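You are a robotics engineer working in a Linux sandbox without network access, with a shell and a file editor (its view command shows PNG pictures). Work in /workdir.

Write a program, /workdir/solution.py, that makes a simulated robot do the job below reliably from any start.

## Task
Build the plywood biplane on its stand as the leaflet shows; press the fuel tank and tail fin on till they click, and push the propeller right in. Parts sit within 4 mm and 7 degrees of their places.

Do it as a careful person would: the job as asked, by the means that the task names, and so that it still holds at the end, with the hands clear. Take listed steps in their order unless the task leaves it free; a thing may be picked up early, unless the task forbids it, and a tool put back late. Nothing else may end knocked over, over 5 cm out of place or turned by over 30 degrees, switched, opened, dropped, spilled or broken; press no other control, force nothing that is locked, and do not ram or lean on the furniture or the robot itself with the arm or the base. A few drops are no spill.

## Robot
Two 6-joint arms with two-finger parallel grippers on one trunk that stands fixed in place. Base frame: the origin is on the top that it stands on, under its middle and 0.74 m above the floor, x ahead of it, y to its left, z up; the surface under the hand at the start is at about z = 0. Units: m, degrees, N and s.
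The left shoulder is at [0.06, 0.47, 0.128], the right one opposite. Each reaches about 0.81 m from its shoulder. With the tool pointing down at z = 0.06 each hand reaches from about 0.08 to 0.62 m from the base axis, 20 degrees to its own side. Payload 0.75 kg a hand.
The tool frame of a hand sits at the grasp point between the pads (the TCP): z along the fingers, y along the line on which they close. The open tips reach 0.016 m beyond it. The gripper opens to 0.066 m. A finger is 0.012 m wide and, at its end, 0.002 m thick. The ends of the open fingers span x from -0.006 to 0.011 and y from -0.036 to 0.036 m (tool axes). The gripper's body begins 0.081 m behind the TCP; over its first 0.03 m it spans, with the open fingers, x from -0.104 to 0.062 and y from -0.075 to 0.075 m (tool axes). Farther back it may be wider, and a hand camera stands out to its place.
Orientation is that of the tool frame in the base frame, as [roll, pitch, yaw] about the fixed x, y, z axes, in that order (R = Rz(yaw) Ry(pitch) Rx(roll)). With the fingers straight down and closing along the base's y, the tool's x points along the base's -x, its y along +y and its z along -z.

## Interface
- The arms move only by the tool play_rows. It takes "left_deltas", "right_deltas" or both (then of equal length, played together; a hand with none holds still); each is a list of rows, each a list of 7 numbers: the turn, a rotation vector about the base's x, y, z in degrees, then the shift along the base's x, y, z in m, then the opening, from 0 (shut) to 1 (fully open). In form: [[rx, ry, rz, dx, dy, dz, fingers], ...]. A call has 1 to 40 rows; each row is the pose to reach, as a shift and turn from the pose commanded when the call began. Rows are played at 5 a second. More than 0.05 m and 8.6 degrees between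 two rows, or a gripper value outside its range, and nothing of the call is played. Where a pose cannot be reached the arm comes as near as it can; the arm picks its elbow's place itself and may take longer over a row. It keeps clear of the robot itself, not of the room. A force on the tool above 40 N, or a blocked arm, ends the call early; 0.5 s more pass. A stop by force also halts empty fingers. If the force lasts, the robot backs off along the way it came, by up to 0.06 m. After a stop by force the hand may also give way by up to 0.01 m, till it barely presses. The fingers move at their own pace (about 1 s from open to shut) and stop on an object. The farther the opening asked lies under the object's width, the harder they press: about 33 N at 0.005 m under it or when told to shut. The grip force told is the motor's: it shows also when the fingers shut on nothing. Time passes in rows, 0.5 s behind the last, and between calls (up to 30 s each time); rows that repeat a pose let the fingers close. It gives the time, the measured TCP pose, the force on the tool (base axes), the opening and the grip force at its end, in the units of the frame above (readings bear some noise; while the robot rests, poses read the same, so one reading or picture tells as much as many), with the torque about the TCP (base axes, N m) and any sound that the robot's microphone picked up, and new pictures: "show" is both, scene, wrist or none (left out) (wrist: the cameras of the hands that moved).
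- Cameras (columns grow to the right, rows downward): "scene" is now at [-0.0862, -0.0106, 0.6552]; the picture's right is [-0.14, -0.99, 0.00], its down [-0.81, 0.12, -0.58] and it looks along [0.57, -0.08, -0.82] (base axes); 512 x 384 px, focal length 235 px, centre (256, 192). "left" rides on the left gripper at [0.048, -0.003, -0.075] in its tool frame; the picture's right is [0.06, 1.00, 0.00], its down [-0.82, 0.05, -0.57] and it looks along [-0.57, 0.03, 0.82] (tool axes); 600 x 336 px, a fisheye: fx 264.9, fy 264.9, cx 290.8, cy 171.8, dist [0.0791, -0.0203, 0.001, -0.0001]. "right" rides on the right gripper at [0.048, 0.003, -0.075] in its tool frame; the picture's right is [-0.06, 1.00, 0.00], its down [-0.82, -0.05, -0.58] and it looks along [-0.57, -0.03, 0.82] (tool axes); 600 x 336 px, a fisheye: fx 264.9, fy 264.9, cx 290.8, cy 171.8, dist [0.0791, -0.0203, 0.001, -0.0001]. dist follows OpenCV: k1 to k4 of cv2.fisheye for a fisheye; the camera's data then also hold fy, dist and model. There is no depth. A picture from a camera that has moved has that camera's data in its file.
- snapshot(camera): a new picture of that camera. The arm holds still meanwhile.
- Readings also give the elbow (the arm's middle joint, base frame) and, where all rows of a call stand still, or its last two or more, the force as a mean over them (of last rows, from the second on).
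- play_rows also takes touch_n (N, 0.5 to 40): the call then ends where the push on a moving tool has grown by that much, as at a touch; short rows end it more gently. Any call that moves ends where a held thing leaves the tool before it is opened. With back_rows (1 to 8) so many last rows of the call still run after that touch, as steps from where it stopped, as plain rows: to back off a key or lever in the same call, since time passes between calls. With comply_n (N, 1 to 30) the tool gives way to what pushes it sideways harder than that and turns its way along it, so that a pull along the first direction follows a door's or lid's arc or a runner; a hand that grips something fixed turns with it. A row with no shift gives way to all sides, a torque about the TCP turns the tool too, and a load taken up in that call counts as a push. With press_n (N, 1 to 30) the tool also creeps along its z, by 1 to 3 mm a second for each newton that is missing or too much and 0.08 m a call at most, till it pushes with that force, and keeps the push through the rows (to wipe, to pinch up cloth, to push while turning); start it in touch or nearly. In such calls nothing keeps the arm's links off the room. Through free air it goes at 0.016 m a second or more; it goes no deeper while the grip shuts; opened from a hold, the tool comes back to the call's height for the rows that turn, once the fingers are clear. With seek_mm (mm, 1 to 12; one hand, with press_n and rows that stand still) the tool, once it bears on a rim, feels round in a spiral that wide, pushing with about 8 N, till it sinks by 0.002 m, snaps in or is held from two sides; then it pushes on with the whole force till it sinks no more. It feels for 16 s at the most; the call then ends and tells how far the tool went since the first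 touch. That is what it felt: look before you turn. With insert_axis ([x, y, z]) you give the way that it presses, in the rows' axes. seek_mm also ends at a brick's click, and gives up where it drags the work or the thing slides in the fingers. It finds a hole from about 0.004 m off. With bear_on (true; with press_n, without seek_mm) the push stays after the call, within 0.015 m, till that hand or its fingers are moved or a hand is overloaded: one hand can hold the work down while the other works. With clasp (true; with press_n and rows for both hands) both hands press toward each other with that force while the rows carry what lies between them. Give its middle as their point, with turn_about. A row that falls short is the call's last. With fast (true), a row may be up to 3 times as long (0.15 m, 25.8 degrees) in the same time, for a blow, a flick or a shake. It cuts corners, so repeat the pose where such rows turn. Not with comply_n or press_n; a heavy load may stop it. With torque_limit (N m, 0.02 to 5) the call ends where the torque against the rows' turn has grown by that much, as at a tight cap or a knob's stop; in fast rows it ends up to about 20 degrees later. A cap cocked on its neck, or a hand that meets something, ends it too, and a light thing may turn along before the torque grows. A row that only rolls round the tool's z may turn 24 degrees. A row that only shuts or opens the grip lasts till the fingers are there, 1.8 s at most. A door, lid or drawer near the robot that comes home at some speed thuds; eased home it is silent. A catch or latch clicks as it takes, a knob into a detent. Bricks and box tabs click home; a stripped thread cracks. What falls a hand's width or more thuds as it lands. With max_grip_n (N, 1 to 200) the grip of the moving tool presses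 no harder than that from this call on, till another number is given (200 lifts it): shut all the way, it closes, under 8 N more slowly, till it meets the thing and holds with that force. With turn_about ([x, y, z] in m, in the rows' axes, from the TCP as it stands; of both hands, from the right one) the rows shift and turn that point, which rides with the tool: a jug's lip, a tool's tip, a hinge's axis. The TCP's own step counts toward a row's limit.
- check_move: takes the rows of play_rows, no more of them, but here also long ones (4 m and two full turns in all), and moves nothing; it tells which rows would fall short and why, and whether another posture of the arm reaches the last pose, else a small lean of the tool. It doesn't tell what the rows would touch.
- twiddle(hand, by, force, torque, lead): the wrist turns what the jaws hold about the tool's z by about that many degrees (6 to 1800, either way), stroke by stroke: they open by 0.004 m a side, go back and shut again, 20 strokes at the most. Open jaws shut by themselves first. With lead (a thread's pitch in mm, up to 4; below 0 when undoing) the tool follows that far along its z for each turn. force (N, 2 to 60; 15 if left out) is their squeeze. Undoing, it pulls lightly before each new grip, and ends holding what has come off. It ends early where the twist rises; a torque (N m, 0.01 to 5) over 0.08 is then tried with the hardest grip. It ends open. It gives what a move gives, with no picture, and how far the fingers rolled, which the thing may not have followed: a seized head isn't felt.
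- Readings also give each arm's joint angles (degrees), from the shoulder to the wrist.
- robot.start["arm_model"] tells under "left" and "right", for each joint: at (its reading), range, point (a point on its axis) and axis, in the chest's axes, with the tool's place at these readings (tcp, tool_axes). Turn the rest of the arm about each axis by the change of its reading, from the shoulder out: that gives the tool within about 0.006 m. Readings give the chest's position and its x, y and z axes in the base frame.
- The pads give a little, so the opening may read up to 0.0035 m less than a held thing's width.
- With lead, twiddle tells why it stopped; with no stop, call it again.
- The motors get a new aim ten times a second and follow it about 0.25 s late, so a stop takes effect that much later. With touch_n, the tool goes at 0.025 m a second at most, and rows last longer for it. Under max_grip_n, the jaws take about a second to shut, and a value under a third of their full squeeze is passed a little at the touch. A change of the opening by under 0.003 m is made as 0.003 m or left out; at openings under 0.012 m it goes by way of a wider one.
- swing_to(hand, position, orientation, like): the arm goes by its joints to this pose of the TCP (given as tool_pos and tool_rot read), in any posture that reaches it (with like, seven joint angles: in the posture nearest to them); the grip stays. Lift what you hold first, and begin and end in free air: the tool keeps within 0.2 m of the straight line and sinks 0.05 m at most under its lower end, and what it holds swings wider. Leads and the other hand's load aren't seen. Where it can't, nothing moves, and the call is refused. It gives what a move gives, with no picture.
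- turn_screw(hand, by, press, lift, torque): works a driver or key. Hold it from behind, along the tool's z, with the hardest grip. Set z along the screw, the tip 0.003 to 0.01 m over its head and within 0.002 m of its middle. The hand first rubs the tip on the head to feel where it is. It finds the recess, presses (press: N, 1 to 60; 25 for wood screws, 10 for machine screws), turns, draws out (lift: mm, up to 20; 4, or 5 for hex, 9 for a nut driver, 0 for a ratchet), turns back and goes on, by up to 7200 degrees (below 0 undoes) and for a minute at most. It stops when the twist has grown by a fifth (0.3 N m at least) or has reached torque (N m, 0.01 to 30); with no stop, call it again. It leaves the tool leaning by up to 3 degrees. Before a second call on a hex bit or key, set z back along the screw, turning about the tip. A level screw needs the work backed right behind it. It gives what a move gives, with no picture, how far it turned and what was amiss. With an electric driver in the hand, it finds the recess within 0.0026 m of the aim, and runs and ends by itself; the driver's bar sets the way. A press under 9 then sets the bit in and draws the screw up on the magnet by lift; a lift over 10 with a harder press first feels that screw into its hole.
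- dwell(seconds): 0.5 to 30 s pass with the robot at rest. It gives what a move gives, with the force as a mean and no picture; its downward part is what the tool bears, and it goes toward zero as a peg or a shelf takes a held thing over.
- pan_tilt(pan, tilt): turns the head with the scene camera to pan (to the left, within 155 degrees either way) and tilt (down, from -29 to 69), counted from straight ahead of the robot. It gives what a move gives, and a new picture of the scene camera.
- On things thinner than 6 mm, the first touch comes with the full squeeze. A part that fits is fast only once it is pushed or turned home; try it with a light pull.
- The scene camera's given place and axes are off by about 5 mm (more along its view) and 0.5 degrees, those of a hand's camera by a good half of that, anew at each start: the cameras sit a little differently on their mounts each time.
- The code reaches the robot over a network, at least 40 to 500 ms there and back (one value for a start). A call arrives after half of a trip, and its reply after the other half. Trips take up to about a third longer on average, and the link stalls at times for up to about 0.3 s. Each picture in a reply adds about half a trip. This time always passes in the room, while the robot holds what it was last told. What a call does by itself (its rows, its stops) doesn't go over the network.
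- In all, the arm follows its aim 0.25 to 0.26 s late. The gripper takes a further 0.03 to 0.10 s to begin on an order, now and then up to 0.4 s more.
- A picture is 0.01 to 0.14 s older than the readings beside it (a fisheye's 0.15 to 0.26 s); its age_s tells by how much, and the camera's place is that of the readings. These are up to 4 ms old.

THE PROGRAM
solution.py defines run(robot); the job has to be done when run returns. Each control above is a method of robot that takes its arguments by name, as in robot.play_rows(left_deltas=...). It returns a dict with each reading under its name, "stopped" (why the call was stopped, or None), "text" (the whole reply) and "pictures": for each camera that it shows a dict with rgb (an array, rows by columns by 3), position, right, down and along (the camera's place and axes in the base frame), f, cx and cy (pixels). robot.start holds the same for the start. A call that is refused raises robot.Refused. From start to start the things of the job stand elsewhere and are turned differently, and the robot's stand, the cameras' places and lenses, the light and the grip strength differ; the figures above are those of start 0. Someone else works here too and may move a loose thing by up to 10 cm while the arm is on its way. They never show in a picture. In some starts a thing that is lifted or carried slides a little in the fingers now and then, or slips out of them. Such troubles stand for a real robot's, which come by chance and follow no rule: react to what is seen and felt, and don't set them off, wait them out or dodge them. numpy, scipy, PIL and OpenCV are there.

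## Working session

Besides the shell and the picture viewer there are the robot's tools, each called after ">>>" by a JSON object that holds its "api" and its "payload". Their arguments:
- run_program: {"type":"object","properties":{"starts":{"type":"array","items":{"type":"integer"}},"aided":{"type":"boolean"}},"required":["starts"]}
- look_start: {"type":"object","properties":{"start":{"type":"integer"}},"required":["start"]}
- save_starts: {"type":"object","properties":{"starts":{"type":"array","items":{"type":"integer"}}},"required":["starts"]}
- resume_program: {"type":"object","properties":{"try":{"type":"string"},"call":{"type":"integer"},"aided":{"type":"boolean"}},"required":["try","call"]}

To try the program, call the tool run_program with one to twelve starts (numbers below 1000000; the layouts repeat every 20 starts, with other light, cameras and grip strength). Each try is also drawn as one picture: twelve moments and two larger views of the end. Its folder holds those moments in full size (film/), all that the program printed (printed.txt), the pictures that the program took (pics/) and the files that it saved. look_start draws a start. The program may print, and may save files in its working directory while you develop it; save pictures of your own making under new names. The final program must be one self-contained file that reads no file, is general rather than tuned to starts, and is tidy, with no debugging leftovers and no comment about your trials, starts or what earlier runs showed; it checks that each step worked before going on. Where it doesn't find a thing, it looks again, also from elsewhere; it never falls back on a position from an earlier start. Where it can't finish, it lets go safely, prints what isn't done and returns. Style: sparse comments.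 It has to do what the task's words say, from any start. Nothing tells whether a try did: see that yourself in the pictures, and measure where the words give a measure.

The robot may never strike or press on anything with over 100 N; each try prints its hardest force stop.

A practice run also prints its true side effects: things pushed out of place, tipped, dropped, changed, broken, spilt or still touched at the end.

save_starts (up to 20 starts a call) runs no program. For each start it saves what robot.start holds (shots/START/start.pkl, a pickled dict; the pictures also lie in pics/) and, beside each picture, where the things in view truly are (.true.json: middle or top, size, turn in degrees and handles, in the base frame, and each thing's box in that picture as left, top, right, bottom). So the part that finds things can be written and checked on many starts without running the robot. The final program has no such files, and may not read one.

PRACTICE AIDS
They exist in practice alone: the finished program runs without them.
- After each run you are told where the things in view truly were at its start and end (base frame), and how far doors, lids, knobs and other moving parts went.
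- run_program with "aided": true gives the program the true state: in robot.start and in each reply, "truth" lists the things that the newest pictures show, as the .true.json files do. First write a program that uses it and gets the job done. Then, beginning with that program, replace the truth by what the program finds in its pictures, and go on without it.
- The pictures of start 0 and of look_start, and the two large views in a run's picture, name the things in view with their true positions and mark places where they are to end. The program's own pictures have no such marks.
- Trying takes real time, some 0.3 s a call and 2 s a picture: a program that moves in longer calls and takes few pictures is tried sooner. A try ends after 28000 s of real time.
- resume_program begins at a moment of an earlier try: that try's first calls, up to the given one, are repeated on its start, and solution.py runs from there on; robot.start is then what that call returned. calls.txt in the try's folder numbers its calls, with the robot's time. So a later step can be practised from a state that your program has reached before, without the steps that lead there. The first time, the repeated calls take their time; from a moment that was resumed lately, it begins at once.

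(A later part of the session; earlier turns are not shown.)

```bash
cd /workdir && cat src/f_rig.py src/e_arm.py; sed -n 300,326p src/i_job.py
```

```text
from e_arm import *
# ---------------------------------------------------------------- moving

WIDEST, FRONT = .066, .65
SAG = np.array([0, -.1, -.15, -.5, -.39, 0]) * DEG
STOPS = np.array([[-174, -103, 3, -174, -125, -174], [174, 69.5, 177, 174, 125.5, 174]]) * DEG
FRICTION = np.array([.3, .6, .5, .25, .25, .35]) * DEG
STIFFNESS = np.array([43, 170, 170, 40, 30, 11])
SIGNS = np.array(np.meshgrid(1, *[[1, -1]] * 5)).reshape(6, -1).T
PARKED = {side: np.array([yaw, -8, 97, 0, 91, yaw]) * DEG for side, yaw in (('left', -28), ('right', 28))}
POLE = Shape(Hull([(x - .4 * z * .3, y, z) for x, y in disc(52, 8, 0) for z in (0, 600)], 'grey'), step=30 * MM)
FOOT = Shape(Prism('z', 0, 22, [disc(108, 8, 0)], 'dark', 'dark', True), Prism('z', 0, 190, [disc(72, 8, 0)], 'dark', 'dark', True), step=30 * MM)
FEET = [(FOOT, pose(p=s * [1, 1, 0])) for s in SHOULDER.values()]
# The robot refuses to take a hand into this zone round either foot.
GUARD = Shape(Prism('z', 0, 108, [disc(116, 16, 0)], 'dark', 'dark', True), step=30 * MM)
FIXTURES, GUARDS = FEET + [(POLE, pose())], [(GUARD, T) for _, T in FEET]


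def limbs(side, q):
    """Centres of balls, 45 mm in radius, along the arm."""
    T, points, _ = chain(side, q)
    u, upper = np.linspace(0, 1, 7)[:, None], rz(q[0]) @ ry(q[1]) @ (UPPER_ARM * Z)
    return np.vstack([points[1] + upper * u[3:], points[2] + (points[3] - points[2]) * u, points[3] + T[:3, 2] * .05])


def reachable(q, slack=0.):
    return bool((q > LOWEST - slack).all() and (q < HIGHEST + slack).all())


class Route:
    """Finds joint angles from where an arm is to a goal that keep clear of everything."""

    OFF = [(0, 0), (.03, 0), (0, .04), (.07, 0), (.04, .06), (.12, 0), (.08, .1), (.19, 0)]

    def __init__(self, rig, arm, goal):
        self.rig, self.arm, self.start, self.goal = rig, arm, arm.q + arm.bias, goal
        self.obstacles, self.load = rig.world.bodies(arm, arm.held), arm.held and (arm.held.shape, arm.held.T)
        self.ends = [(fk(arm.side, q), self.room(q, .02)) for q in (self.start, goal)]
        self.trees = [[self.start]], [[goal]]

    def room(self, q, limit):
        return self.rig.room(self.arm, q, self.obstacles, limit, load=self.load, partner=self.rig.other(self.arm).q)

    def steps(self, nodes, fineness=1):
        path = []
        for a, b in zip(nodes, nodes[1:]):
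            d = between(fk(self.arm.side, a), fk(self.arm.side, b))
            n = int(fineness * max(norm(d[:3]) / .02, abs(b - a).max() / (4 * DEG))) + 1
            path += [a + (b - a) * (k + 1) / n for k in range(n)]
        return path

    def free(self, nodes, margin):
        """Whether a way keeps the margin, or near its ends about as much room as there is there."""
        for fineness in (1, 3):
            for q in np.random.default_rng(0).permutation(self.steps(nodes, fineness)):
                T = fk(self.arm.side, q)
                need = min(margin, *(g - 2 * MM + 6 * margin * max(norm(between(E, T) * [1, 1, 1, .1, .1, .1]) - .025, 0) for E, g in self.ends))
                if self.room(q, need + MM) < need:
                    return False
        return True

    def away(self, q, up, back):
        moved = ik(self.arm.side, shifted(fk(self.arm.side, q) @ pose(p=-back * Z), up * Z))
        return moved if reachable(moved) and abs(moved - q).max() < 50 * DEG else q - np.array([0, 2.2, -.7, 0, 0, 0]) * (up + back)

    def plain(self):
        """Ways that step up or back at both ends; where there is little room, those that don't come last."""
        def cost(pair):
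            return np.sum(pair) + sum(g < .01 and not any(step) for step, (_, g) in zip(pair, self.ends))

        vias = [(cost(pair), pair, []) for pair in itertools.product(self.OFF, self.OFF)]
        vias += [(cost((step, step)) + .5, (step, step), [PARKED[self.arm.side]]) for step in self.OFF]
        for _, (first, last), middle in sorted(vias, key=lambda via: via[0]):
            nodes = [self.away(self.start, *first), *middle, self.away(self.goal, *last)]
            if all(reachable(q, 8 * DEG) for q in nodes):
                yield [self.start, *nodes, self.goal]

    def explored(self, margin, rounds):
        """Grows a tree of free moves from each end till their nearest branches can be linked."""
        rng = self.rig.rng
        for k in range(rounds):
            tree = self.trees[k % 2]
            base = self.away(tree[rng.integers(len(tree))][-1], *rng.uniform(0, .06, 2) * rng.integers(2))
            q = np.clip(base + rng.normal(size=6) * [.3, .3, .4, .4, .4, .7] * rng.uniform(.1, 1), LOWEST, HIGHEST)
            branch = min(tree, key=lambda b: norm(b[-1] - q))
            if self.free([branch[-1], q], margin):
                tree.append(branch + [q])
                out, back = (min(t, key=lambda b: norm(b[-1] - q)) for t in self.trees)
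                if self.free([out[-1], back[-1]], margin):
                    nodes = out + back[::-1]
                    for i in range(len(nodes) - 3, 1, -1):
                        if self.free([nodes[i - 1], nodes[i + 1]], margin):
                            del nodes[i]
                    return nodes

    def path(self):
        """The way in steps: long ones where there is room to spare, else short ones with a halt at each corner."""
        for margin, rounds in ((.025, 100), (.012, 300), (.004, 1500)):
            nodes = next((way for way in self.plain() if self.free(way, margin)), None) or self.explored(margin, rounds)
            if nodes:
                path = self.steps(nodes if margin > .02 else np.repeat(nodes, 2, axis=0))
                return path[:3] + path[3:-4:1 + (margin > .02)] + path[3:][-4:] + path[-1:] * 2
        raise Trouble('no free way for the %s arm' % self.arm.side)


class Rig:
    def __init__(self, robot):
        self.robot, self.world, self.wall, self.clicks, self.boldness = robot, World(), .565, 0, 0
        self.rng = np.random.default_rng(0)
        self.arms = [Arm(self.world, side, robot.start) for side in ('left', 'right')]
        self.stated = Camera.stated(robot.start['pictures']['scene'])
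        self.head = Camera(self.world, 'head', self.stated, spread(5, .5))
        for arm in self.arms:
            arm.command, arm.adrift, arm.opening, arm.trim = arm.tool, True, WIDEST, np.array([0, -.24, -.06, 0, 0, 0]) * DEG

    def other(self, arm):
        return self.arms[arm is self.arms[0]]

    def call(self, control, **arguments):
        reply = getattr(self.robot, control)(**arguments)
        for arm in self.arms:
            if arm.side + '_tool_pos' in reply:
                arm.read(reply)
        heard = reply['text'].partition('heard')[2].partition('\n')[0]
        self.clicks += heard.count('snap') + heard.count('click') - heard.count('pop')
        return reply

    def snapshot(self, arm):
        return Picture(self.call('snapshot', camera=arm.side)['pictures'][arm.side], arm.camera)

    def look(self, arm, *focus):
        picture = self.snapshot(arm)
        self.world.observe(picture, focus)
        arm.looks += arm.seen
        return picture

    def calibrate(self, arm):
        """Finds how a camera sits on its hand: what changes in the picture as the fingers shut gives their outline."""
        self.anchor(arm)
        before = self.snapshot(arm).image
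        self.fingers(arm, .02)
        picture, centre = self.snapshot(arm), apply(arm.pose(), PAD)
        change = np.log((picture.image + 10) / (before + 10))
        moved = np.clip(norm(change - np.median(change, (0, 1)), axis=2) / .12 - .5, 0, 1)
        moved = cv2.erode(cv2.medianBlur(moved, 5), np.ones((3, 3)))[..., None]
        picture.image = np.float32(moved * COLOURS['dark'][0] + (1 - moved) * arm.camera.mat)
        G = self.world.relation(arm, arm.camera, centre)
        fit = Fit(picture, arm.bodies()[:2], [], centre, G @ self.world.cov @ G.T + spread(.03, .02))
        if fit.support > .55:
            self.world.constrain(G, fit.motion, np.linalg.inv(fit.information / 15 + np.linalg.inv(spread(30, 10))))
        self.fingers(arm, WIDEST)
        self.look(arm)

    def look_round(self, pan, tilt):
        data = self.call('pan_tilt', pan=pan, tilt=tilt)['pictures']['scene']
        self.head.T, self.stated = Camera.stated(data) @ inv(self.stated) @ self.head.T, Camera.stated(data)
        self.head.loosen(spread(1.5, .2))
        picture = Picture(data, self.head)
        self.world.observe(picture)
        return picture

    def aim(self, arm, q, lead=0):
        """The pose to command so that the arm truly comes to rest at the joint angles q."""
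        load = gravity_torques(arm.side, q)
        return fk(arm.side, np.clip(q - arm.error[:6] - arm.error[6:12] * load - arm.error[12:] + SAG * load + arm.trim + lead, *STOPS))

    def anchor(self, arm):
        """The arm's command; if that isn't known exactly, it gets one where it stands."""
        if arm.adrift:
            T = self.aim(arm, arm.q + arm.bias)
            with contextlib.suppress(self.robot.Refused):
                reply = self.call('swing_to', hand=arm.side, position=T[:3, 3].tolist(), like=arm.joints,
                                  orientation=Rotation.from_matrix(T[:3, :3]).as_euler('xyz', degrees=True).tolist())
                arm.command, arm.adrift = arm.tool if reply['stopped'] else T, bool(reply['stopped'])
        return arm.command

    def play(self, arm, poses):
        rows = []
        for A, B in zip([self.anchor(arm), *poses], poses):
            d = between(A, B)
            n = int(max(norm(d[:3]) / .048, norm(d[3:]) / (8.3 * DEG))) + 1
            rows += [nudged(A, d * (k + 1) / n) for k in range(n)]
        for k in range(0, len(rows), 40):
            steps = np.array([between(arm.command, T) for T in rows[k:k + 40]])
            deltas = np.c_[steps[:, 3:] / DEG, steps[:, :3], [arm.opening / WIDEST] * len(steps)].tolist()
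            reply = self.call('play_rows', **{arm.side + '_deltas': deltas}, show='none')
            arm.command = rows[k + len(steps) - 1]
            if reply['stopped'] or any('out of reach' in key for key in reply):
                arm.command, arm.adrift = arm.tool, True
                raise Trouble('a move ended early: %s' % (reply['stopped'] or 'out of reach'))

    def fingers(self, arm, opening):
        arm.opening = min(opening, WIDEST)
        for _ in range(3 * (abs(arm.width - arm.opening) > 1.5 * MM)):
            width = arm.width
            self.play(arm, [self.anchor(arm)] * 3)
            if abs(arm.width - arm.opening) < 1.5 * MM or abs(arm.width - width) < .3 * MM:
                break

    def follow(self, arm, poses, point=PAD, pushes=None, tail=6):
        """Leads the tool through true poses, with a point of it pushing with the given forces.

        Moving joints are led by their friction, and the others are shaken by as much so that they don't stick.
        """
        last, rows, n = arm.q + arm.bias, [], len(poses) + tail
        for k in range(n):
            i = min(k, len(poses) - 1)
            q = ik(arm.side, poses[i])
            T, points, axes = chain(arm.side, q)
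            J = np.cross(axes, apply(T, point) - points)
            if k == 0:
                signs = SIGNS[norm((SIGNS * FRICTION) @ J, axis=1).argmin()]
            moving, last = np.clip((q - last) / (.5 * FRICTION), -1, 1), q
            shake = 1.2 * signs * (-1) ** (k // 2) * min(1, (n - 1 - k) / max(tail / 2, 1))
            strain = 0 if pushes is None else J @ pushes[i] / STIFFNESS
            rows.append(self.aim(arm, q, strain + FRICTION * (.7 * moving + (1 - abs(moving)) * shake)))
        self.play(arm, rows)

    def glide(self, arm, T, speed=.025, tail=2):
        start, d = arm.pose(), between(arm.pose(), T)
        n = int(max(norm(d[:3]), norm(d[3:]) * .1) / speed * 5) + 1
        self.follow(arm, [nudged(start, d * (k + 1) / n) for k in range(n)], tail=tail)

    def settle(self, arm, T, tolerance, point=PAD, tries=3):
        """Comes to rest with a point of the tool within the tolerance, if it can."""
        for _ in range(tries):
            self.glide(arm, T, tail=10)
            arm.trim = np.clip(arm.trim + .2 * (ik(arm.side, T) - arm.q - arm.bias), -.6 * DEG, .6 * DEG)
            if norm(apply(arm.pose(), point) - apply(T, point)) < tolerance:
                break

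    def room(self, arm, q, obstacles, limit, width=None, load=None, partner=None):
        """The least gap, up to the limit, between an arm with its load and all else."""
        T, balls, width = fk(arm.side, q), limbs(arm.side, q), arm.width if width is None else width
        own = hand(T, width) + ([(load[0], T @ load[1])] if load else [])
        corners = np.vstack([apply(B, s.corners) for s, B in own])
        far = np.maximum(corners.max(0), balls.max(0) + .045)
        limit = min(limit, corners[:, 2].min(), balls[:, 2].min() - .045, 4 * (self.wall - far[1]), FRONT - far[0])
        if partner is not None:
            its = limbs(self.other(arm).side, partner)
            limit = min(limit, norm(balls[:, None] - its, axis=2).min() - .09, norm(corners[:, None] - its, axis=2).min() - .045)
        for shape, B in obstacles:
            if shape.hi[2] > .1 or shape is PALM:
                limit = min(limit, shape.nearest(apply(inv(B), balls), limit + .045) - .045)
        if min(norm(corners - B[:3, 3] - .05 * Z, axis=1).min() for _, B in GUARDS) < .2:
            limit = gap(hand(self.aim(arm, q), width), GUARDS, limit - self.boldness) + self.boldness
        return gap(own, obstacles + FIXTURES, limit)

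    def travel(self, arm, T):
        self.play(arm, [self.aim(arm, q) for q in Route(self, arm, ik(arm.side, T)).path()])

    def park(self, arm):
        if abs(arm.q + arm.bias - PARKED[arm.side]).max() > 6 * DEG:
            self.travel(arm, fk(arm.side, PARKED[arm.side]))
from d_world import *
# ---------------------------------------------------------------- arms

OFFSET = np.array([.8, .5, .5, 1.2, 1., 4.]) * DEG
YIELD = np.array([.001, .06, .08, .4, .4, .001]) * DEG
PLAY = np.array([.08, .07, .1, .2, .2, .3]) * DEG


class Arm(Thing):
    """An arm, with what its joints are off by: always, under their load, and just now."""

    def __init__(self, world, side, reply):
        self.side, self.error, self.q, self.held, self.grip, self.looks = side, np.zeros(18), None, None, None, 0
        super().__init__(world, side, None, np.diag(np.r_[OFFSET, YIELD, PLAY] ** 2))
        self.read(reply)
        self.camera = Camera(world, 'camera', inv(self.tool) @ Camera.stated(reply['pictures'][side]), spread(3.2, .35), self)

    def read(self, reply):
        self.tool = pose(Rotation.from_euler('xyz', reply[self.side + '_tool_rot'], degrees=True).as_matrix(), reply[self.side + '_tool_pos'])
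        self.width, self.joints = reply[self.side + '_width'], list(reply[self.side + '_joint angles'])
        q, P = ik(self.side, self.tool), self.world.cov
        if self.q is not None:
            keep, k = np.exp(-abs(q - self.q) / (4 * DEG) - norm(q - self.q) / (30 * DEG)), np.arange(12, 18) + self.at.start
            self.error[12:] *= keep
            P[k] *= keep[:, None]
            P[:, k] *= keep
            P[k, k] += (1 - keep ** 2) * PLAY ** 2
        self.q, self.load = q, gravity_torques(self.side, q)
        self.correct(0)

    def correct(self, x):
        self.error += x
        self.bias = self.error[:6] + self.error[6:12] * self.load + self.error[12:]
        self.T, self.points, self.axes = chain(self.side, self.q + self.bias)

    def jacobian(self):
        J, joints = np.zeros((6, len(self.world.cov))), np.c_[np.cross(self.points, self.axes), self.axes].T
        J[:, self.at] = np.c_[joints, joints * self.load, joints]
        return J

    def bodies(self):
        return hand(self.T, self.width)

    def empty(self):
        return self.held is None or self.width < self.grip.width - 4.5 * MM

    def marks(self, camera):
        return self.bodies()[:2] if camera is self.camera and self.looks < 3 and self.width > .06 else []


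def hand(T, width):
    return [(FINGERS[0], shifted(T, T[:3, 1] * width / 2)), (FINGERS[1], shifted(T, -T[:3, 1] * width / 2)), (PALM, T)]
    def put_down(self, arm):
        """Lays a held part on a free spot of the table, turned so that it can be fitted from there."""
        rig, thing, options = self.rig, arm.held, []
        others, R, planner = self.world.bodies(arm, thing), thing.pose()[:3, :3], self.foresee(thing)
        shunned = np.array([apply(self.stand.pose(), self.upper_wing.place[:3, 3]), *SHOULDER.values()])[:, :2]

        def effort(T):
            crowding = 40 * np.maximum([.18, .24, .24] - norm(shunned - apply(T, thing.shape.mid)[:2], axis=1), 0).sum()
            return strain(arm, [T @ inv(thing.T)]) + 2 * (T @ inv(thing.T))[2, 2] + crowding + 2 * norm(between(thing.pose(), T)[:3])

        def free(T, margin):
            return (effort(T) < np.inf and gap([(thing.shape, T)], others + FIXTURES, margin) >= margin
                    and rig.room(arm, ik(arm.side, T @ inv(thing.T)), others, .002, arm.width + .013) > 0)

        def prospect(T):
            planner.start = T
            return min(planner.plan(planner.picks(False))[0], 20)

        for margin in (.04, .015):
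            for up, yaw in itertools.product([*rests(thing.name), R[2]], range(0, 360, 30)) if not options else ():
                level = rz(yaw * DEG) @ upright(R @ up) @ R
                heights = thing.shape.corners @ level[2]
                risk = 100 * np.ptp(heights) + 20 * (np.ptp(heights) > .04 or all(up @ rest < .99 for rest in rests(thing.name)))
                spots = [pose(level, (x, y, 2 * MM - heights.min())) for x in np.arange(.12, .46, .055) for y in np.arange(-.33, .34, .055)]
                options += [(effort(T) + risk, T) for T in itertools.islice((T for T in sorted(spots, key=effort) if free(T, margin)), 1)]
        if not options:
            raise Trouble('no place to lay the %s down' % thing.name)
```

```bash
cd /workdir && cat src/d_world.py; cat tmp/devjob.py; cat tmp/dev_solution.py
```

```text
from c_parts import *
# ---------------------------------------------------------------- pictures

def tones(rgb):
    v = np.log(rgb + 8.)
    return np.stack([v[..., 0] - v[..., 1], v[..., 2] - v[..., 1], v.mean(-1)], -1)


LEVELS = tones(np.stack(np.meshgrid(*[((np.arange(40) + .5) / 2.5) ** 2] * 3, indexing='ij'), -1).reshape(-1, 3)).astype(np.float32)


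def colour_table(mat):
    """How unlike each colour is to each material, in a light that gives the mat this colour.

    A second table also allows for warm shade and strong glare.
    """
    def unlike(shades):
        cost = np.inf
        for t in tones(np.minimum(shades, 255)).astype(np.float32):
            chroma = .045 + .085 * np.hypot(t[0], t[1]) + 2 * np.exp(-t[2])
            bleached = 7 * max(1 - abs(t[0] / tones(mat)[0]) / .7, 0) * (not strict)
            cost = np.minimum(cost, (LEVELS - t) ** 2 @ np.float32([chroma ** -2, chroma ** -2, .16 ** -2]) + bleached)
        return cost / 2

    strict, odd = [], []
    for colour, darkest, brightest in COLOURS.values():
        shades = np.outer(np.geomspace(darkest, brightest, 9), np.array(colour) * mat / COLOURS['mat'][0])
        sheen = np.maximum(shades.max(1, keepdims=True) - 230, 0) * .45 + shades.mean(1, keepdims=True) * .1
        odd.append(unlike(np.vstack([shades[:-1] * [.7, .6, .42], shades[-2] + np.outer((60, 95, 130), (.9, 1, 1.2))])) + 1.5)
        strict.append(unlike(np.vstack([shades, shades + sheen])))
    return np.transpose(strict), np.minimum(strict, odd).T


class Picture:
    def __init__(self, data, camera):
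        self.camera, self.lens = camera, data.get('dist')
        self.f, self.c = data['f'], np.array([data['cx'], data['cy']]) - .5
        self.image = cv2.GaussianBlur(np.asarray(data['rgb'], np.float32), (0, 0), .7)
        self.size = np.array(self.image.shape[1::-1])
        some = self.image[::3, ::3].reshape(-1, 3)
        tone, centre = tones(some), tones(camera.mat)
        for width in (.15, .09, .07):
            mat = (norm(tone[:, :2] - centre[:2], axis=1) < width) & (tone[:, 0] < -.08) & (tone[:, 2] > 4)
            centre = np.median(tone[mat], 0) if mat.any() else centre
        # A small patch of mat may lie in shadow, and says little about the light.
        trust, mat = min(4 * mat.mean(), 1), np.percentile(some[mat], 60, axis=0) if mat.sum() > 800 else camera.mat
        camera.level = camera.level or mat[1]
        mat = mat * (camera.level / mat[1]) ** (1 - trust)
        if camera.table is None or abs(np.log(mat / camera.mat)).max() > .12:
            camera.mat, camera.table = mat, colour_table(mat)
        self.table, self.lenient = camera.table

    def bend(self, a):
        return a * np.polyval([*self.lens[::-1], 1], a * a)

    def project(self, p):
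        if self.lens is None:
            return p[..., :2] / np.maximum(p[..., 2:], 1e-3) * self.f + self.c
        r = np.hypot(p[..., 0], p[..., 1]) + 1e-12
        return p[..., :2] * (self.f * self.bend(np.minimum(np.arctan2(r, p[..., 2]), 1.7)) / r)[..., None] + self.c

    def rays(self, uv):
        v = (uv - self.c) / self.f
        r, angles = norm(v, axis=-1) + 1e-12, np.linspace(0, 1.7, 400)
        a = np.arctan(r) if self.lens is None else np.interp(r, self.bend(angles), angles)
        return np.concatenate([v * (np.sin(a) / r)[..., None], np.cos(a)[..., None]], -1)

    def within(self, uv, rim=4):
        inside = ((uv > rim) & (uv < self.size - 1 - rim)).all(-1)
        return inside if self.lens is None else inside & (norm(uv - self.c, axis=-1) < 285)

    def sample(self, uv):
        flat = uv.reshape(len(uv), -1, 2).astype(np.float32)
        return cv2.remap(self.image, flat[..., 0], flat[..., 1], cv2.INTER_LINEAR, borderMode=cv2.BORDER_REPLICATE).reshape(*uv.shape[:-1], 3)

    @staticmethod
    def index(rgb):
        return (np.sqrt(rgb) * 2.5).astype(int) @ [1600, 40, 1]


class Outline:
    """Points on the edges of a thing that the camera should see, and the edges that the picture has near them."""

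    def __init__(self, picture, view, own, others, centre, spacing=4.):
        bodies, eye, rows = own + others, view[:3, 3], []
        for i, (s, T) in enumerate(own):
            v = (eye - T[:3, 3]) @ T[:3, :3] - s.p
            first, second = (v * s.n1).sum(1) > 0, (v * s.n2).sum(1) > 0
            k = np.flatnonzero((first != second) | (first & s.crease))
            M = inv(view) @ T
            p = apply(M, s.p[k])
            uv, depth = picture.project(p), norm(p, axis=1)
            t = (picture.project(p + 1e-4 * s.t[k] @ M[:3, :3].T) - uv) * 1e4
            scale = norm(t, axis=1) + 1e-9
            run = np.floor(np.cumsum(scale * s.gap[k]) / spacing)
            m = picture.within(uv) & (p[:, 2] > .005) & (np.diff(run, prepend=0) > 0) & (scale * depth > .25 * picture.f)
            rows.append((p[m], uv[m], (t / scale[:, None])[m], depth[m], s.line[k[m]] + 1000 * i))
        p, uv, t, depth, line = (np.concatenate(c) for c in zip(*rows))
        n = t[:, ::-1] * [1, -1]
        probes = picture.rays(uv[:, None] + n[:, None] * np.array([-2.6, -.15, .15, 2.6])[:, None]).reshape(-1, 3)
        far, body, material, normal = (a.reshape(len(p), 4, *a.shape[1:]) for a in cast(bodies, eye, probes @ view[:3, :3].T))
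        mine = (body >= 0) & (body < len(own))

        def alike(a, b):
            return (material[:, a] == material[:, b]) & ((normal[:, a] * normal[:, b]).sum(1) > .75)

        m = (far[:, 1:3].min(1) > depth - .8 * MM) & mine[:, 1:3].any(1) & ~alike(1, 2) & ~alike(0, 3)
        m &= ~((material == DARK) & ~mine & (far < depth[:, None])).any(1)
        self.picture, self.count = picture, m.sum()
        self.uv, self.n, self.t, self.depth, self.line = uv[m], n[m], t[m], depth[m], line[m]
        self.material, self.up, self.mine = material[m][:, ::3], normal[m][:, ::3, 2], mine[m][:, ::3]
        self.clean = (alike(0, 1) & alike(2, 3))[m]
        self.plain = (self.material[:, 0] != self.material[:, 1]) | (abs(self.up[:, 0] - self.up[:, 1]) > .5)
        slope = np.stack([((picture.project(p[m] + 1e-5 * a) - self.uv) * self.n).sum(1) * 1e5 for a in view[:3, :3]], 1)
        self.slope = np.c_[slope, np.cross(apply(view, p[m]) - centre, slope)]

    def search(self, reach):
        s = np.arange(-reach - 2.5, reach + 2.6, .5)
        uv = self.uv[:, None, None] + self.n[:, None, None] * s[:, None, None] + self.t[:, None, None] * np.array([-1.2, 0, 1.2])[:, None]
        rgb = self.picture.sample(uv).mean(2)
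        step = rgb[:, 6:-2] - rgb[:, 2:-6]
        size = norm(step, axis=2)
        contrast = size / np.sqrt(rgb[:, 4:-4].mean(2) + 20)
        index, floor = Picture.index(rgb), np.where(self.mine, .1, .4)
        worth = contrast ** 2 / (contrast ** 2 + 1.)
        for side, cut in enumerate((slice(0, -8), slice(8, None))):
            unlike = self.picture.lenient[index[:, cut], self.material[:, side, None]]
            worth = worth * (floor[:, side, None] + (1 - floor[:, side, None]) / (1 + (unlike / 4) ** 2))
        light = np.log(np.array([np.mean(c[0]) for c in COLOURS.values()])[self.material] * (.55 + .45 * np.maximum(self.up, 0))) @ [-1, 1]
        worth = np.where(step.sum(2) * light[:, None] < -.4 * abs(step.sum(2)), worth * .3, worth)
        a, b, c = size[:, :-2], size[:, 1:-1], size[:, 2:]
        worth = np.where((b >= a) & (b > c), worth[:, 1:-1], 0)
        place = s[5:-5] + .25 * np.clip((a - c) / np.minimum(a - 2 * b + c, -1e-6), -1, 1)
        best = np.argsort(-worth, axis=1)[:, :2 + int(reach / 6)]
        self.worth, self.place = np.take_along_axis(worth, best, 1), np.take_along_axis(place, best, 1)
        crowd = np.bincount(self.line)[self.line]
        self.weight = np.where(self.clean, 1, .2) / (.3 ** 2 + crowd * (.15 ** 2 + (.07 * MM * self.picture.f / self.depth) ** 2))
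        self.vote = np.where(self.clean, 1, .4) * np.where(self.plain, 1, .3)

    def pull(self, motions, radius):
        """For each trial motion and point: how well it finds an edge, and where."""
        w = self.worth * np.exp(-.5 * ((self.place - (motions @ self.slope.T)[..., None]) / radius) ** 2)
        return w.sum(-1), (w * self.place).sum(-1) / (w.sum(-1) + 1e-9)

    def equations(self, motions, radius):
        found, place = self.pull(motions, radius)
        w = found / (found + .15) * (self.weight if radius < 1.5 else self.vote * min(1, 60 / self.count) / radius ** 2)
        weighted = w[:, None] * self.slope.T
        return weighted @ self.slope, (weighted @ place[..., None])[..., 0]

    def support(self, motions, radius=1.):
        found = self.pull(motions, radius)[0]
        return np.minimum(found / .5, 1) @ self.vote / self.vote.sum()


class Fit:
    """The pose near the expected one at which a thing's edges lie best on the picture's."""

    def __init__(self, picture, own, others, centre, cov):
        view, stiff = picture.camera.pose(), np.linalg.inv(cov)
        noise = np.random.default_rng(0).normal(size=(150, 6)) @ np.linalg.cholesky(cov).T
        self.motion, self.support, self.score, self.count, self.information = np.zeros(6), 0, 0, 0, np.zeros((6, 6))
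        for narrowing in (1, .3, .08, .02):
            M = nudged(pose(p=centre), self.motion) @ pose(p=-centre)
            edges = Outline(picture, view, [(s, M @ T) for s, T in own], others, centre + self.motion[:3])
            if edges.count < 12:
                self.support = self.score = self.count = 0
                return
            sigma = narrowing * np.sqrt(((edges.slope @ cov) * edges.slope).sum(1).mean())
            edges.search(np.clip(round(3 * sigma), 3, 45))
            trials = np.vstack([np.zeros(6), noise[:int(min(150, 6 * sigma ** 2))] * narrowing * 1.2])
            for radius in [*np.geomspace(max(sigma / 2.5, 1.6), 1.6, 2 + int(min(sigma / 2, 4))), 1.1, .9]:
                H, b = edges.equations(trials, radius)
                trials = np.linalg.solve(H + stiff, (b - stiff @ self.motion)[..., None])[..., 0]
                total = trials + self.motion
                score = edges.support(trials, radius) - .15 / min(edges.count, 60) * ((total @ stiff) * total).sum(1)
                keep = np.argsort(-score)[:max(4, len(trials) // 2)]
                trials, H, score = trials[keep], H[keep], score[keep]
            self.motion, self.information, self.count = self.motion + trials[0], H[0], edges.count
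            self.support, self.score = edges.support(trials[:1])[0], score[0]
            if abs(edges.slope @ trials[0]).max() < 2.5:
                return


# ---------------------------------------------------------------- what is known of the room

class Thing:
    """Something with an uncertain pose on its parent."""

    def __init__(self, world, name, T, cov, parent=None):
        self.world, self.name, self.T, self.parent = world, name, T, parent
        self.shape, self.at = SHAPES.get(name), world.add(self, cov)
        self.fit, self.seen, self.found = None, False, True

    def pose(self):
        return self.T if self.parent is None else self.parent.pose() @ self.T

    def centre(self):
        return apply(self.pose(), self.shape.mid)

    def bodies(self):
        return [(self.shape, self.pose())] if self.shape and self.known() else []

    def known(self):
        return self.found and (self.parent is None or self.parent.known())

    def on(self, other):
        return self.parent is not None and (self.parent is other or self.parent.on(other))

    def marks(self, camera):
        """The bodies whose edges this camera is to follow."""
        return self.bodies() if self.name != 'leaflet' else []

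    def frame(self):
        return about(self.pose()[:3, 3]) @ np.kron(np.eye(2), np.eye(3) if self.parent is None else self.parent.pose()[:3, :3])

    def jacobian(self):
        J = np.zeros((6, len(self.world.cov))) if self.parent is None else self.parent.jacobian()
        J[:, self.at] += self.frame()
        return J

    def correct(self, x):
        self.T = nudged(self.T, x)

    def loosen(self, cov, frame=None):
        """Adds uncertainty that is given in the axes of a frame and about its origin."""
        frame = self.pose() if frame is None else frame
        A = np.linalg.solve(self.frame(), about(frame[:3, 3]) @ np.kron(np.eye(2), frame[:3, :3]))
        self.world.cov[self.at, self.at] += A @ cov @ A.T

    def doubt(self):
        """How it may have moved unnoticed: a covariance and its frame."""
        if self.parent is None:
            loose = self.shape.radius < .1 or self.name.endswith('wing')
            return spread(np.array([3, 3, 1 if loose else .01]), np.array([2, 2, 4] if loose else [.02, .02, 1.5])), pose(p=self.pose()[:3, 3])
        if self.parent.shape is None:
            return spread(np.array([1.5, .5, 1.5]), np.array([1.5, 4, 1.5])), self.parent.pose() @ pose(p=PAD)
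        return spread(1.5, 2), self.pose()

    def reset(self, T, cov, parent=None):
        self.T, self.parent, P = T, parent, self.world.cov
        P[self.at], P[:, self.at] = 0, 0
        P[self.at, self.at] = cov

    def relax(self, T, cov, keep):
        """Forgets part of what is known of how it lies within its play round T."""
        self.T, P = nudged(T, keep * between(T, self.T)), self.world.cov
        P[self.at] *= keep
        P[:, self.at] *= keep
        P[self.at, self.at] += (1 - keep ** 2) * cov

    def attach(self, parent, relabel=np.eye(4)):
        T, J, F = self.pose() @ relabel, self.jacobian(), np.eye(len(self.world.cov))
        self.T, self.parent = T if parent is None else inv(parent.pose()) @ T, parent
        F[self.at] = np.linalg.solve(self.frame(), J if parent is None else J - parent.jacobian())
        self.world.cov = F @ self.world.cov @ F.T


class Camera(Thing):
    mat, table, level = np.array(COLOURS['mat'][0], float), None, None

    @staticmethod
    def stated(data):
        U, _, V = np.linalg.svd(np.array([data['right'], data['down'], data['along']], float).T)
        return pose(U @ V, data['position'])


class World:
    def __init__(self):
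        self.things, self.cov, self.mat = [], np.zeros((0, 0)), np.array([[-.02, -.62], [.67, .56]])

    def add(self, thing, cov):
        n = len(self.cov)
        self.cov = np.pad(self.cov, (0, len(cov)))
        self.cov[n:, n:] = cov
        self.things.append(thing)
        return slice(n, n + len(cov))

    def bodies(self, *without):
        return [b for t in self.things if t not in without for b in t.bodies()]

    def correct(self, x):
        for thing in self.things:
            thing.correct(x[thing.at])

    def relation(self, thing, other, point):
        """How the errors move one thing against another, about a point."""
        return about(-point) @ (thing.jacobian() - other.jacobian())

    def constrain(self, G, error, cov):
        gain = self.cov @ G.T @ np.linalg.inv(G @ self.cov @ G.T + cov)
        self.correct(gain @ error)
        self.cov = self.cov - gain @ G @ self.cov

    def observe(self, picture, focus=()):
        """Fits the things in view one by one, the surest first, and then all together."""
        camera, queue, seen = picture.camera, [], []
        for thing in self.things:
            thing.fit, thing.seen = None, False
            own = thing.marks(camera)
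            if own:
                p = np.vstack([apply(inv(camera.pose()) @ T, s.skin[::3]) for s, T in own])
                uv = picture.project(p)
                uv = uv[picture.within(uv, -15) & (p[:, 2] > 0)]
                extent = np.ptp(uv, axis=0).mean() if len(uv) > 4 else 0
                if extent > (8 if thing in focus else 28):
                    queue.append((thing is not camera.parent, thing in focus and thing.shape.radius < .08, -extent, len(queue), thing))
        before, moved = self.cov.copy(), np.zeros(len(self.cov))

        def parts(thing):
            own = thing.marks(camera)
            centre = np.mean([apply(T, s.mid) for s, T in own], 0)
            return own, self.bodies(thing), centre, self.relation(thing, camera, centre)

        for *_, thing in sorted(queue):
            own, others, centre, G = parts(thing)
            S = G @ self.cov @ G.T + spread(.03, .02)
            fit = Fit(picture, own, others, centre, S)
            for scale, enough in ((1, .93), (9, .65)) if thing in focus else ():
                if fit.support > enough:
                    break
                calm, (cov, frame) = self.cov.copy(), thing.doubt()
                thing.loosen(cov * scale, frame)
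                wider = G @ self.cov @ G.T + spread(.03, .02)
                second = Fit(picture, own, others, centre, wider)
                if second.score > max(fit.score + .05, .5) and second.count > .6 * fit.count:
                    fit, S, before = second, wider, before + self.cov - calm
                else:
                    self.cov = calm
            thing.fit, thing.seen = fit, fit.support > (.45 if thing in focus else .55)
            if thing.seen:
                gain = self.cov @ G.T @ np.linalg.inv(S)
                self.correct(gain @ fit.motion)
                moved += gain @ fit.motion
                self.cov = self.cov - gain @ (S - np.linalg.inv(np.linalg.inv(S) + fit.information / 3)) @ gain.T
                seen.append(thing)
        rows = []
        for thing in seen:
            own, others, centre, G = parts(thing)
            edges = Outline(picture, camera.pose(), own, others, centre, 3.)
            if edges.count > 10:
                edges.search(3)
                rows.append((edges, G))
        x, gain = np.zeros(len(before)), np.eye(len(before))
        for radius in (1.2, 1., .8, .8):
            H, b = np.zeros_like(before), np.zeros_like(x)
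            for edges, G in rows:
                Hk, bk = edges.equations((G @ x)[None], radius)
                H, b = H + G.T @ Hk[0] @ G, b + G.T @ bk[0]
            gain = np.linalg.inv(np.eye(len(x)) + before @ H)
            x = gain @ (before @ b - moved)
        self.correct(x)
        self.cov = (gain @ before + before @ gain.T) / 2
import sys,os,traceback,time,pickle; sys.path[:0]=['/workdir/src','/workdir/tmp']
from dev import *
import i_job
from i_job import *
from rec import *
LOG=open('log.txt','w',buffering=1); os.makedirs('ov',exist_ok=True)
ST={'n0':0,'rec':None,'cpu':0}
def say(*a):
    r=ST['rec']; print('%d'%(ST['n0']+r.n),'%.0f'%getattr(r,'last',r.start).get('t',0),*a,file=LOG)
def wrap(cls,name,after=None,before=None):
    f=getattr(cls,name)
    def g(*a,**k):
        if before: before(*a,**k)
        r=f(*a,**k)
        if after: after(r,*a,**k)
        return r
    setattr(cls,name,g)
def overlay(pic,rig,focus):
    t=time.process_time(); n=ST['n0']+ST['rec'].n
    im=draw(pic,rig.world,1.5,things=[t for t in rig.world.things if t.fit is not None or t in focus])
    cv2.putText(im,str(n),(200,20),0,.6,(0,255,255),2); cv2.imwrite('ov/%d.jpg'%n,im); ST['cpu']+=time.process_time()-t
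    say('  look',' '.join('%s%s:%.2f/%d'%('*'*(t in focus),t.name[:5],t.fit.support,t.fit.count) for t in rig.world.things if t.fit is not None and (t.fit.count or t in focus)))
wrap(Rig,'look',lambda r,rig,arm,*focus:overlay(r,rig,focus))
wrap(Rig,'look_round',lambda r,rig,*a:overlay(r,rig,()))
def called(r,rig,control,**k):
    e=extra(r) if control!='snapshot' else ''
    if r.get('stopped') or 'heard' in e or 'reach' in e or 'click' in e: say('  !!',control,e[:300])
wrap(Rig,'call',called)
wrap(Finder,'identify',lambda r,s,t,*a,**k:say(' identify',t.name,r,(t.centre()*1e3).round(0),t.pose()[2,:3].round(2),'z',t.pose()[:3,2].round(1)))
wrap(Planner,'plan',lambda r,s,*a:say(' plan',s.thing.name,'%.1f'%r[0],'bold'*(s.rig.boldness>0),[(a.side,round(g.width*1e3),(apply(g.T,PAD)*1e3).round().tolist(),g.T[:3,2].round(1).tolist()) for a,g,_ in r[1] or []]))
wrap(Job,'take',lambda r,s,arm,t,g:say(' took',t.name,'w %.1f'%(arm.width*1e3),(between(g.T,inv(t.T))*[1e3,1e3,1e3,57,57,57]).round(1)))
def fl(r,s,*a):
    M=inv(s.job.goal(s.thing)@tilted(s.part,s.corner,s.stage[3]))@s.thing.pose()
    say('   stage',s.stage.round(1),'read',s.read.round(1),'seen',r.round(1),'rot',(rotvec(M[:3,:3])/DEG).round(1),'S',(s.job.stand.pose()[:2,3]*1e3).round(1))
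wrap(Fitting,'look',fl,lambda s,*a:setattr(s,'read',s.place()))
def err(job,t): 
    M=inv(job.stand.pose()@t.place)@t.pose(); return np.r_[(apply(M,t.shape.mid)-t.shape.mid)*1e3,rotvec(M[:3,:3])/DEG].round(1)
def save(job,tag):
    rob=job.rig.robot; job.rig.robot=None; n=ST['n0']+ST['rec'].n
    pickle.dump((n,job),open('state_%s.pkl'%tag,'wb')); job.rig.robot=rob; say('saved',tag,'call',ST['rec'].n)
def begin(robot,state=None):
    ST['rec']=robot=Rec(robot)
    if state is None: return Job(robot)
    ST['n0'],job=pickle.load(open('/workdir/runs/'+state,'rb')); job.rig.robot=robot
    for t in job.world.things: t.shape=SHAPES.get(t.name)
    job.rig.__dict__.setdefault('rng',np.random.default_rng(0)); job.rig.__dict__.setdefault('clicks',0); job.rig.__dict__.setdefault('boldness',0); job.__dict__.setdefault('tried',[])
    for t in job.parts: t.__dict__.setdefault('clicks',0); t.__dict__.setdefault('stuck',False); t.__dict__.setdefault('sided',True)
    _,job.lower_wing,job.fuselage,*job.struts,job.upper_wing,job.tank,_,job.fin,job.propeller=job.parts; job.attempt=0
    job.propeller.place=PARTS['propeller'].place.copy(); job.rig.wall=max(job.rig.wall,.565)
    for a in job.rig.arms:
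        a.adrift=True; a.command=a.tool; a.joints=list(robot.start[a.side+'_joint angles'])
    for t in job.done:
        if t.parent is not job.bearer(t): t.attach(job.bearer(t))
    return job
def auto(robot,*states):
    def far(s):
        job=pickle.load(open('/workdir/runs/'+s,'rb'))[1]; return sum(norm(a.tool[:3,3]-robot.start[a.side+'_tool_pos']) for a in job.rig.arms)
    return begin(robot,min(states,key=far))
def resumed(robot,run,k,n,step=None):
    """State k of a run, replayed up to its call n; then the real robot takes over."""
    R=Replay(run); job=begin(R,'%s/state_%s.pkl'%(run,k)); R.n=ST['n0']; R.C=R.C[:n+1]; F={}
    wrap(Fitting,'__init__',lambda r,s,*a:F.update(f=s))
    cmd={}
    wrap(Rig,'play',lambda r,rig,arm,*a,**k:cmd.update({arm:arm.command}))
    try: (step or (lambda j:j.fit(j.parts[k])))(job)
    except End: pass
    ST['n0']=n; ST['rec']=job.rig.robot=Rec(robot); return job,F.get('f')
def side_view(rig,b,point,azs,dists=(.16,.19,.22),elevs=(10,20,30)):
    obst=rig.world.bodies(b); C=[]
    for az,roll,up,elev,dist in itertools.product(azs,(0,180),(-15,0,15),elevs,dists):
        d=rz(az*DEG)@ry(elev*DEG)@X; d2=rz(az*DEG)@ry((elev+up)*DEG)@X; right=unit(np.cross(d2,Z)); R=np.c_[right,np.cross(d2,right),d2]@rz(roll*DEG)
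        Tt=pose(R,point-d*dist)@inv(b.camera.T); q=ik(b.side,Tt)
        if reachable(q) and rig.room(b,q,obst,.03,partner=rig.other(b).q)>.014: C.append((.2*abs(q[3])+.2*abs(q[5])+abs(up)*.01+elev*.03+dist*20,(az,elev,dist),Tt))
    c=min(C,key=lambda c:c[0]); rig.travel(b,c[2]); return c[1]
def tru(job,names=('lower wing','fuselage','wing strut','upper wing')):
    T=ST['rec'].truth or []
    return ' '.join('%s z%s t%d'%(t['name'][:3],[round(z*1e3) for z in t['foot_top_z']],t['tilt']) for n in names for t in T if t['name']==n)
def errs(job,P): return ' '.join('%s%s'%(p.name[:2],err(job,p)[[0,2,4,5]]) for p in P)
def named(cls,name):
    wrap(cls,name,before=lambda s,*a,**k:say(' >',name,*[getattr(x,'name',x) for x in a]))
for n in('recover','put_down','press','search','look_over','move_aside','drag','reseat'): named(Job,n)
wrap(Job,'centre',before=lambda s,t,a:say(' > centre',t.name,len(a)))
wrap(Fitting,'withdraw',lambda r,s:say(' > withdraw',s.thing.name,'' if r else 'STUCK'))
wrap(Job,'audit',lambda r,s,t:say(' audit' if t in s.done else ' > AUDIT FAILED',t.name,err(s,t)))
wrap(Finder,'inspect',lambda r,s,t,*a,**k:t is s.stand and len(s.done)==10 and say('  offsets',' '.join('%s%s'%(p.name[:2],(s.offset(p)*1e3).round(1)) for p in s.done[4:])))
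wrap(Job,'misfit',lambda r,s,t:ST.update(mis=r))
wrap(Finder,'inspect',lambda r,s,t,*a,**k:t.name in PARTS and t.parent is s.bearer(t) and say('   misfit',t.name,(np.array(s.misfit(t))*[1e3,1e3,57,57]).round(1)))
_T=Trouble.__init__
def _ti(s,*a): Exception.__init__(s,*a); ST['rec'] and say(' TROUBLE',*a)
Trouble.__init__=_ti
wrap(Job,'fit',lambda r,s,t:(say('DONE',t.name,err(s,t),'clicks',s.rig.clicks),save(s,len(s.done))))
def stop(r,s,t):
    if ST['last']<10 and len(s.done)>=ST['last']: raise End
wrap(Job,'fit',stop); ST['last']=10
def main(job,first=0,last=10):
    i_job.print=lambda *a:isinstance(a[0],Trouble) or say(' TROUBLE other',traceback.format_exc()[-700:])
    try:
        if not job.done and not ST['n0']: job.persist(lambda _:job.survey(),job.parts[0],3); ST['S0']=job.stand.pose(); save(job,0)
        ST["last"]=last; job.build()
    except End: pass
    except Exception: say(traceback.format_exc()); print(traceback.format_exc()[-200:])
    job.wind_up()
    say('END',len(job.done),' '.join('%s%s'%(p.name[:2],err(job,p)[:3]) for p in job.done))
    say('cpu',time.process_time(),ST['cpu']); print('done',len(job.done))
import sys; sys.path[:0]=['/workdir/tmp']
from devjob import *
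def run(robot):
    main(begin(robot))
```

```bash
cd /workdir && cat tmp/rec.py; ls tmp/*.py | tr '\n' ' '; ls runs | tail -40 | tr '\n' ' '; ls shots | wc -l; ls runs/047_start257 | head -30; grep -n 'leaflet' runs/047_start257/log.txt | head
```

```text
import pickle, time, atexit
class Rec:
    """Records all calls and replies (dev only)."""
    def __init__(s,robot): s.r=robot; s.start=robot.start; s.Refused=robot.Refused; s.f=open('calls.pkl','wb'); pickle.dump(('start',{},robot.start),s.f); s.n=0; s.last=robot.start; s.truth=robot.start.get('truth')
    def __getattr__(s,k):
        def f(**kw):
            r=getattr(s.r,k)(**kw); s.n+=1; s.last=r; pickle.dump((k,kw,r),s.f); s.f.flush()
            if r.get('truth'): s.truth=r['truth']
            return r
        return f
def load(run):
    f=open(f'/workdir/runs/{run}/calls.pkl','rb'); out=[]
    while True:
        try: out.append(pickle.load(f))
        except EOFError: return out
def extra(r): return ' | '.join(l for l in r['text'].split('\n') if not l.startswith(('left_','right_','chest','head','t:','left joints','right joints')))
class End(BaseException): pass
class Replay:
    """Gives the recorded replies again, whatever is asked."""
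    class Refused(Exception): pass
    def __init__(s,run): s.C=load(run); s.start=s.C[0][2]; s.n=0
    def __getattr__(s,k):
        def f(**kw):
            s.n+=1
            if s.n>=len(s.C) or s.C[s.n][0]!=k: raise End('call %d %s'%(s.n,k))
            return s.C[s.n][2]
        return f
tmp/ba.py tmp/boot.py tmp/bundle.py tmp/bundle_033.py tmp/bundle_037.py tmp/cl.py tmp/cm.py tmp/cm2.py tmp/cm3.py tmp/cm4.py tmp/col.py tmp/crop.py tmp/dev.py tmp/dev_solution.py tmp/devjob.py tmp/e30.py tmp/e31.py tmp/e32.py tmp/e33.py tmp/ed.py tmp/ex2.py tmp/f2.py tmp/f3.py tmp/fake.py tmp/ft.py tmp/fv.py tmp/h1.py tmp/i_job_old.py tmp/j1.py tmp/j2.py tmp/k.py tmp/lv.py tmp/mm.py tmp/models.py tmp/mont.py tmp/oor.py tmp/ov.py tmp/p1.py tmp/p27.py tmp/p28.py tmp/p29.py tmp/p30.py tmp/p40.py tmp/pm.py tmp/popl.py tmp/q.py tmp/r1.py tmp/raw.py tmp/reach.py tmp/rec.py tmp/rectify.py tmp/s1.py tmp/s2.py tmp/s3.py tmp/sag.py tmp/sag2.py tmp/smoke.py tmp/snd.py tmp/stub_r.py tmp/t1.py tmp/t10.py tmp/t11.py tmp/t2.py tmp/t20.py tmp/t21.py tmp/t22.py tmp/t23.py tmp/t24.py tmp/t25.py tmp/t26.py tmp/t27.py tmp/t28.py tmp/t29.py tmp/t3.py tmp/t30.py tmp/t31.py tmp/t32.py tmp/t33.py tmp/t34.py tmp/t35.py tmp/t36.py tmp/t37.py tmp/t38.py tmp/t4.py tmp/t40.py tmp/t41.py tmp/t42.py tmp/t43.py tmp/t44.py tmp/t45.py tmp/t46.py tmp/t47.py tmp/t48.py tmp/t49.py tmp/t5.py tmp/t50.py tmp/t51.py tmp/t6.py tmp/t7.py tmp/t8.py tmp/t9.py tmp/v.py tmp/wall.py 041_start200 042_start220 042_start221 042_start227 042_start228 042_start229 042_start231 042_start233 042_start234 042_start235 042_start237 042_start239 042_start240 043_start186 044_start239 045_start234 046_start241 046_start242 046_start244 046_start245 046_start246 046_start248 046_start249 046_start250 046_start253 046_start255 046_start256 046_start259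 047_start243 047_start247 047_start251 047_start252 047_start254 047_start257 047_start258 047_start260 047_start266 047_start268 047_start275 047_start279 20
calls.pkl
calls.txt
film
film.png
log.txt
ov
pics
printed.txt
solution.py
state_0.pkl
state_1.pkl
state_2.pkl
state_3.pkl
state_4.pkl
state_5.pkl
state_6.pkl
state_7.pkl
state_8.pkl
4:0 0  identify leaflet False [  0.   0. 132.] [0. 0. 1.] z [0. 0. 1.]
8:15 22  identify leaflet False [  0.   0. 132.] [0. 0. 1.] z [0. 0. 1.]
10:16 24  identify leaflet False [  0.   0. 132.] [0. 0. 1.] z [0. 0. 1.]
12:17 26  identify leaflet False [  0.   0. 132.] [0. 0. 1.] z [0. 0. 1.]
14:18 29  identify leaflet False [  0.   0. 132.] [0. 0. 1.] z [0. 0. 1.]
20:28 54  identify leaflet False [  0.   0. 132.] [0. 0. 1.] z [0. 0. 1.]
26:35 82  identify leaflet False [  0.   0. 132.] [0. 0. 1.] z [0. 0. 1.]
65:88 206  identify leaflet False [  0.   0. 132.] [0. 0. 1.] z [0. 0. 1.]
282:380 849  identify leaflet False [  0.   0. 132.] [0. 0. 1.] z [0. 0. 1.]
324:448 1004  identify leaflet False [  0.   0. 132.] [0. 0. 1.] z [0. 0. 1.]
```

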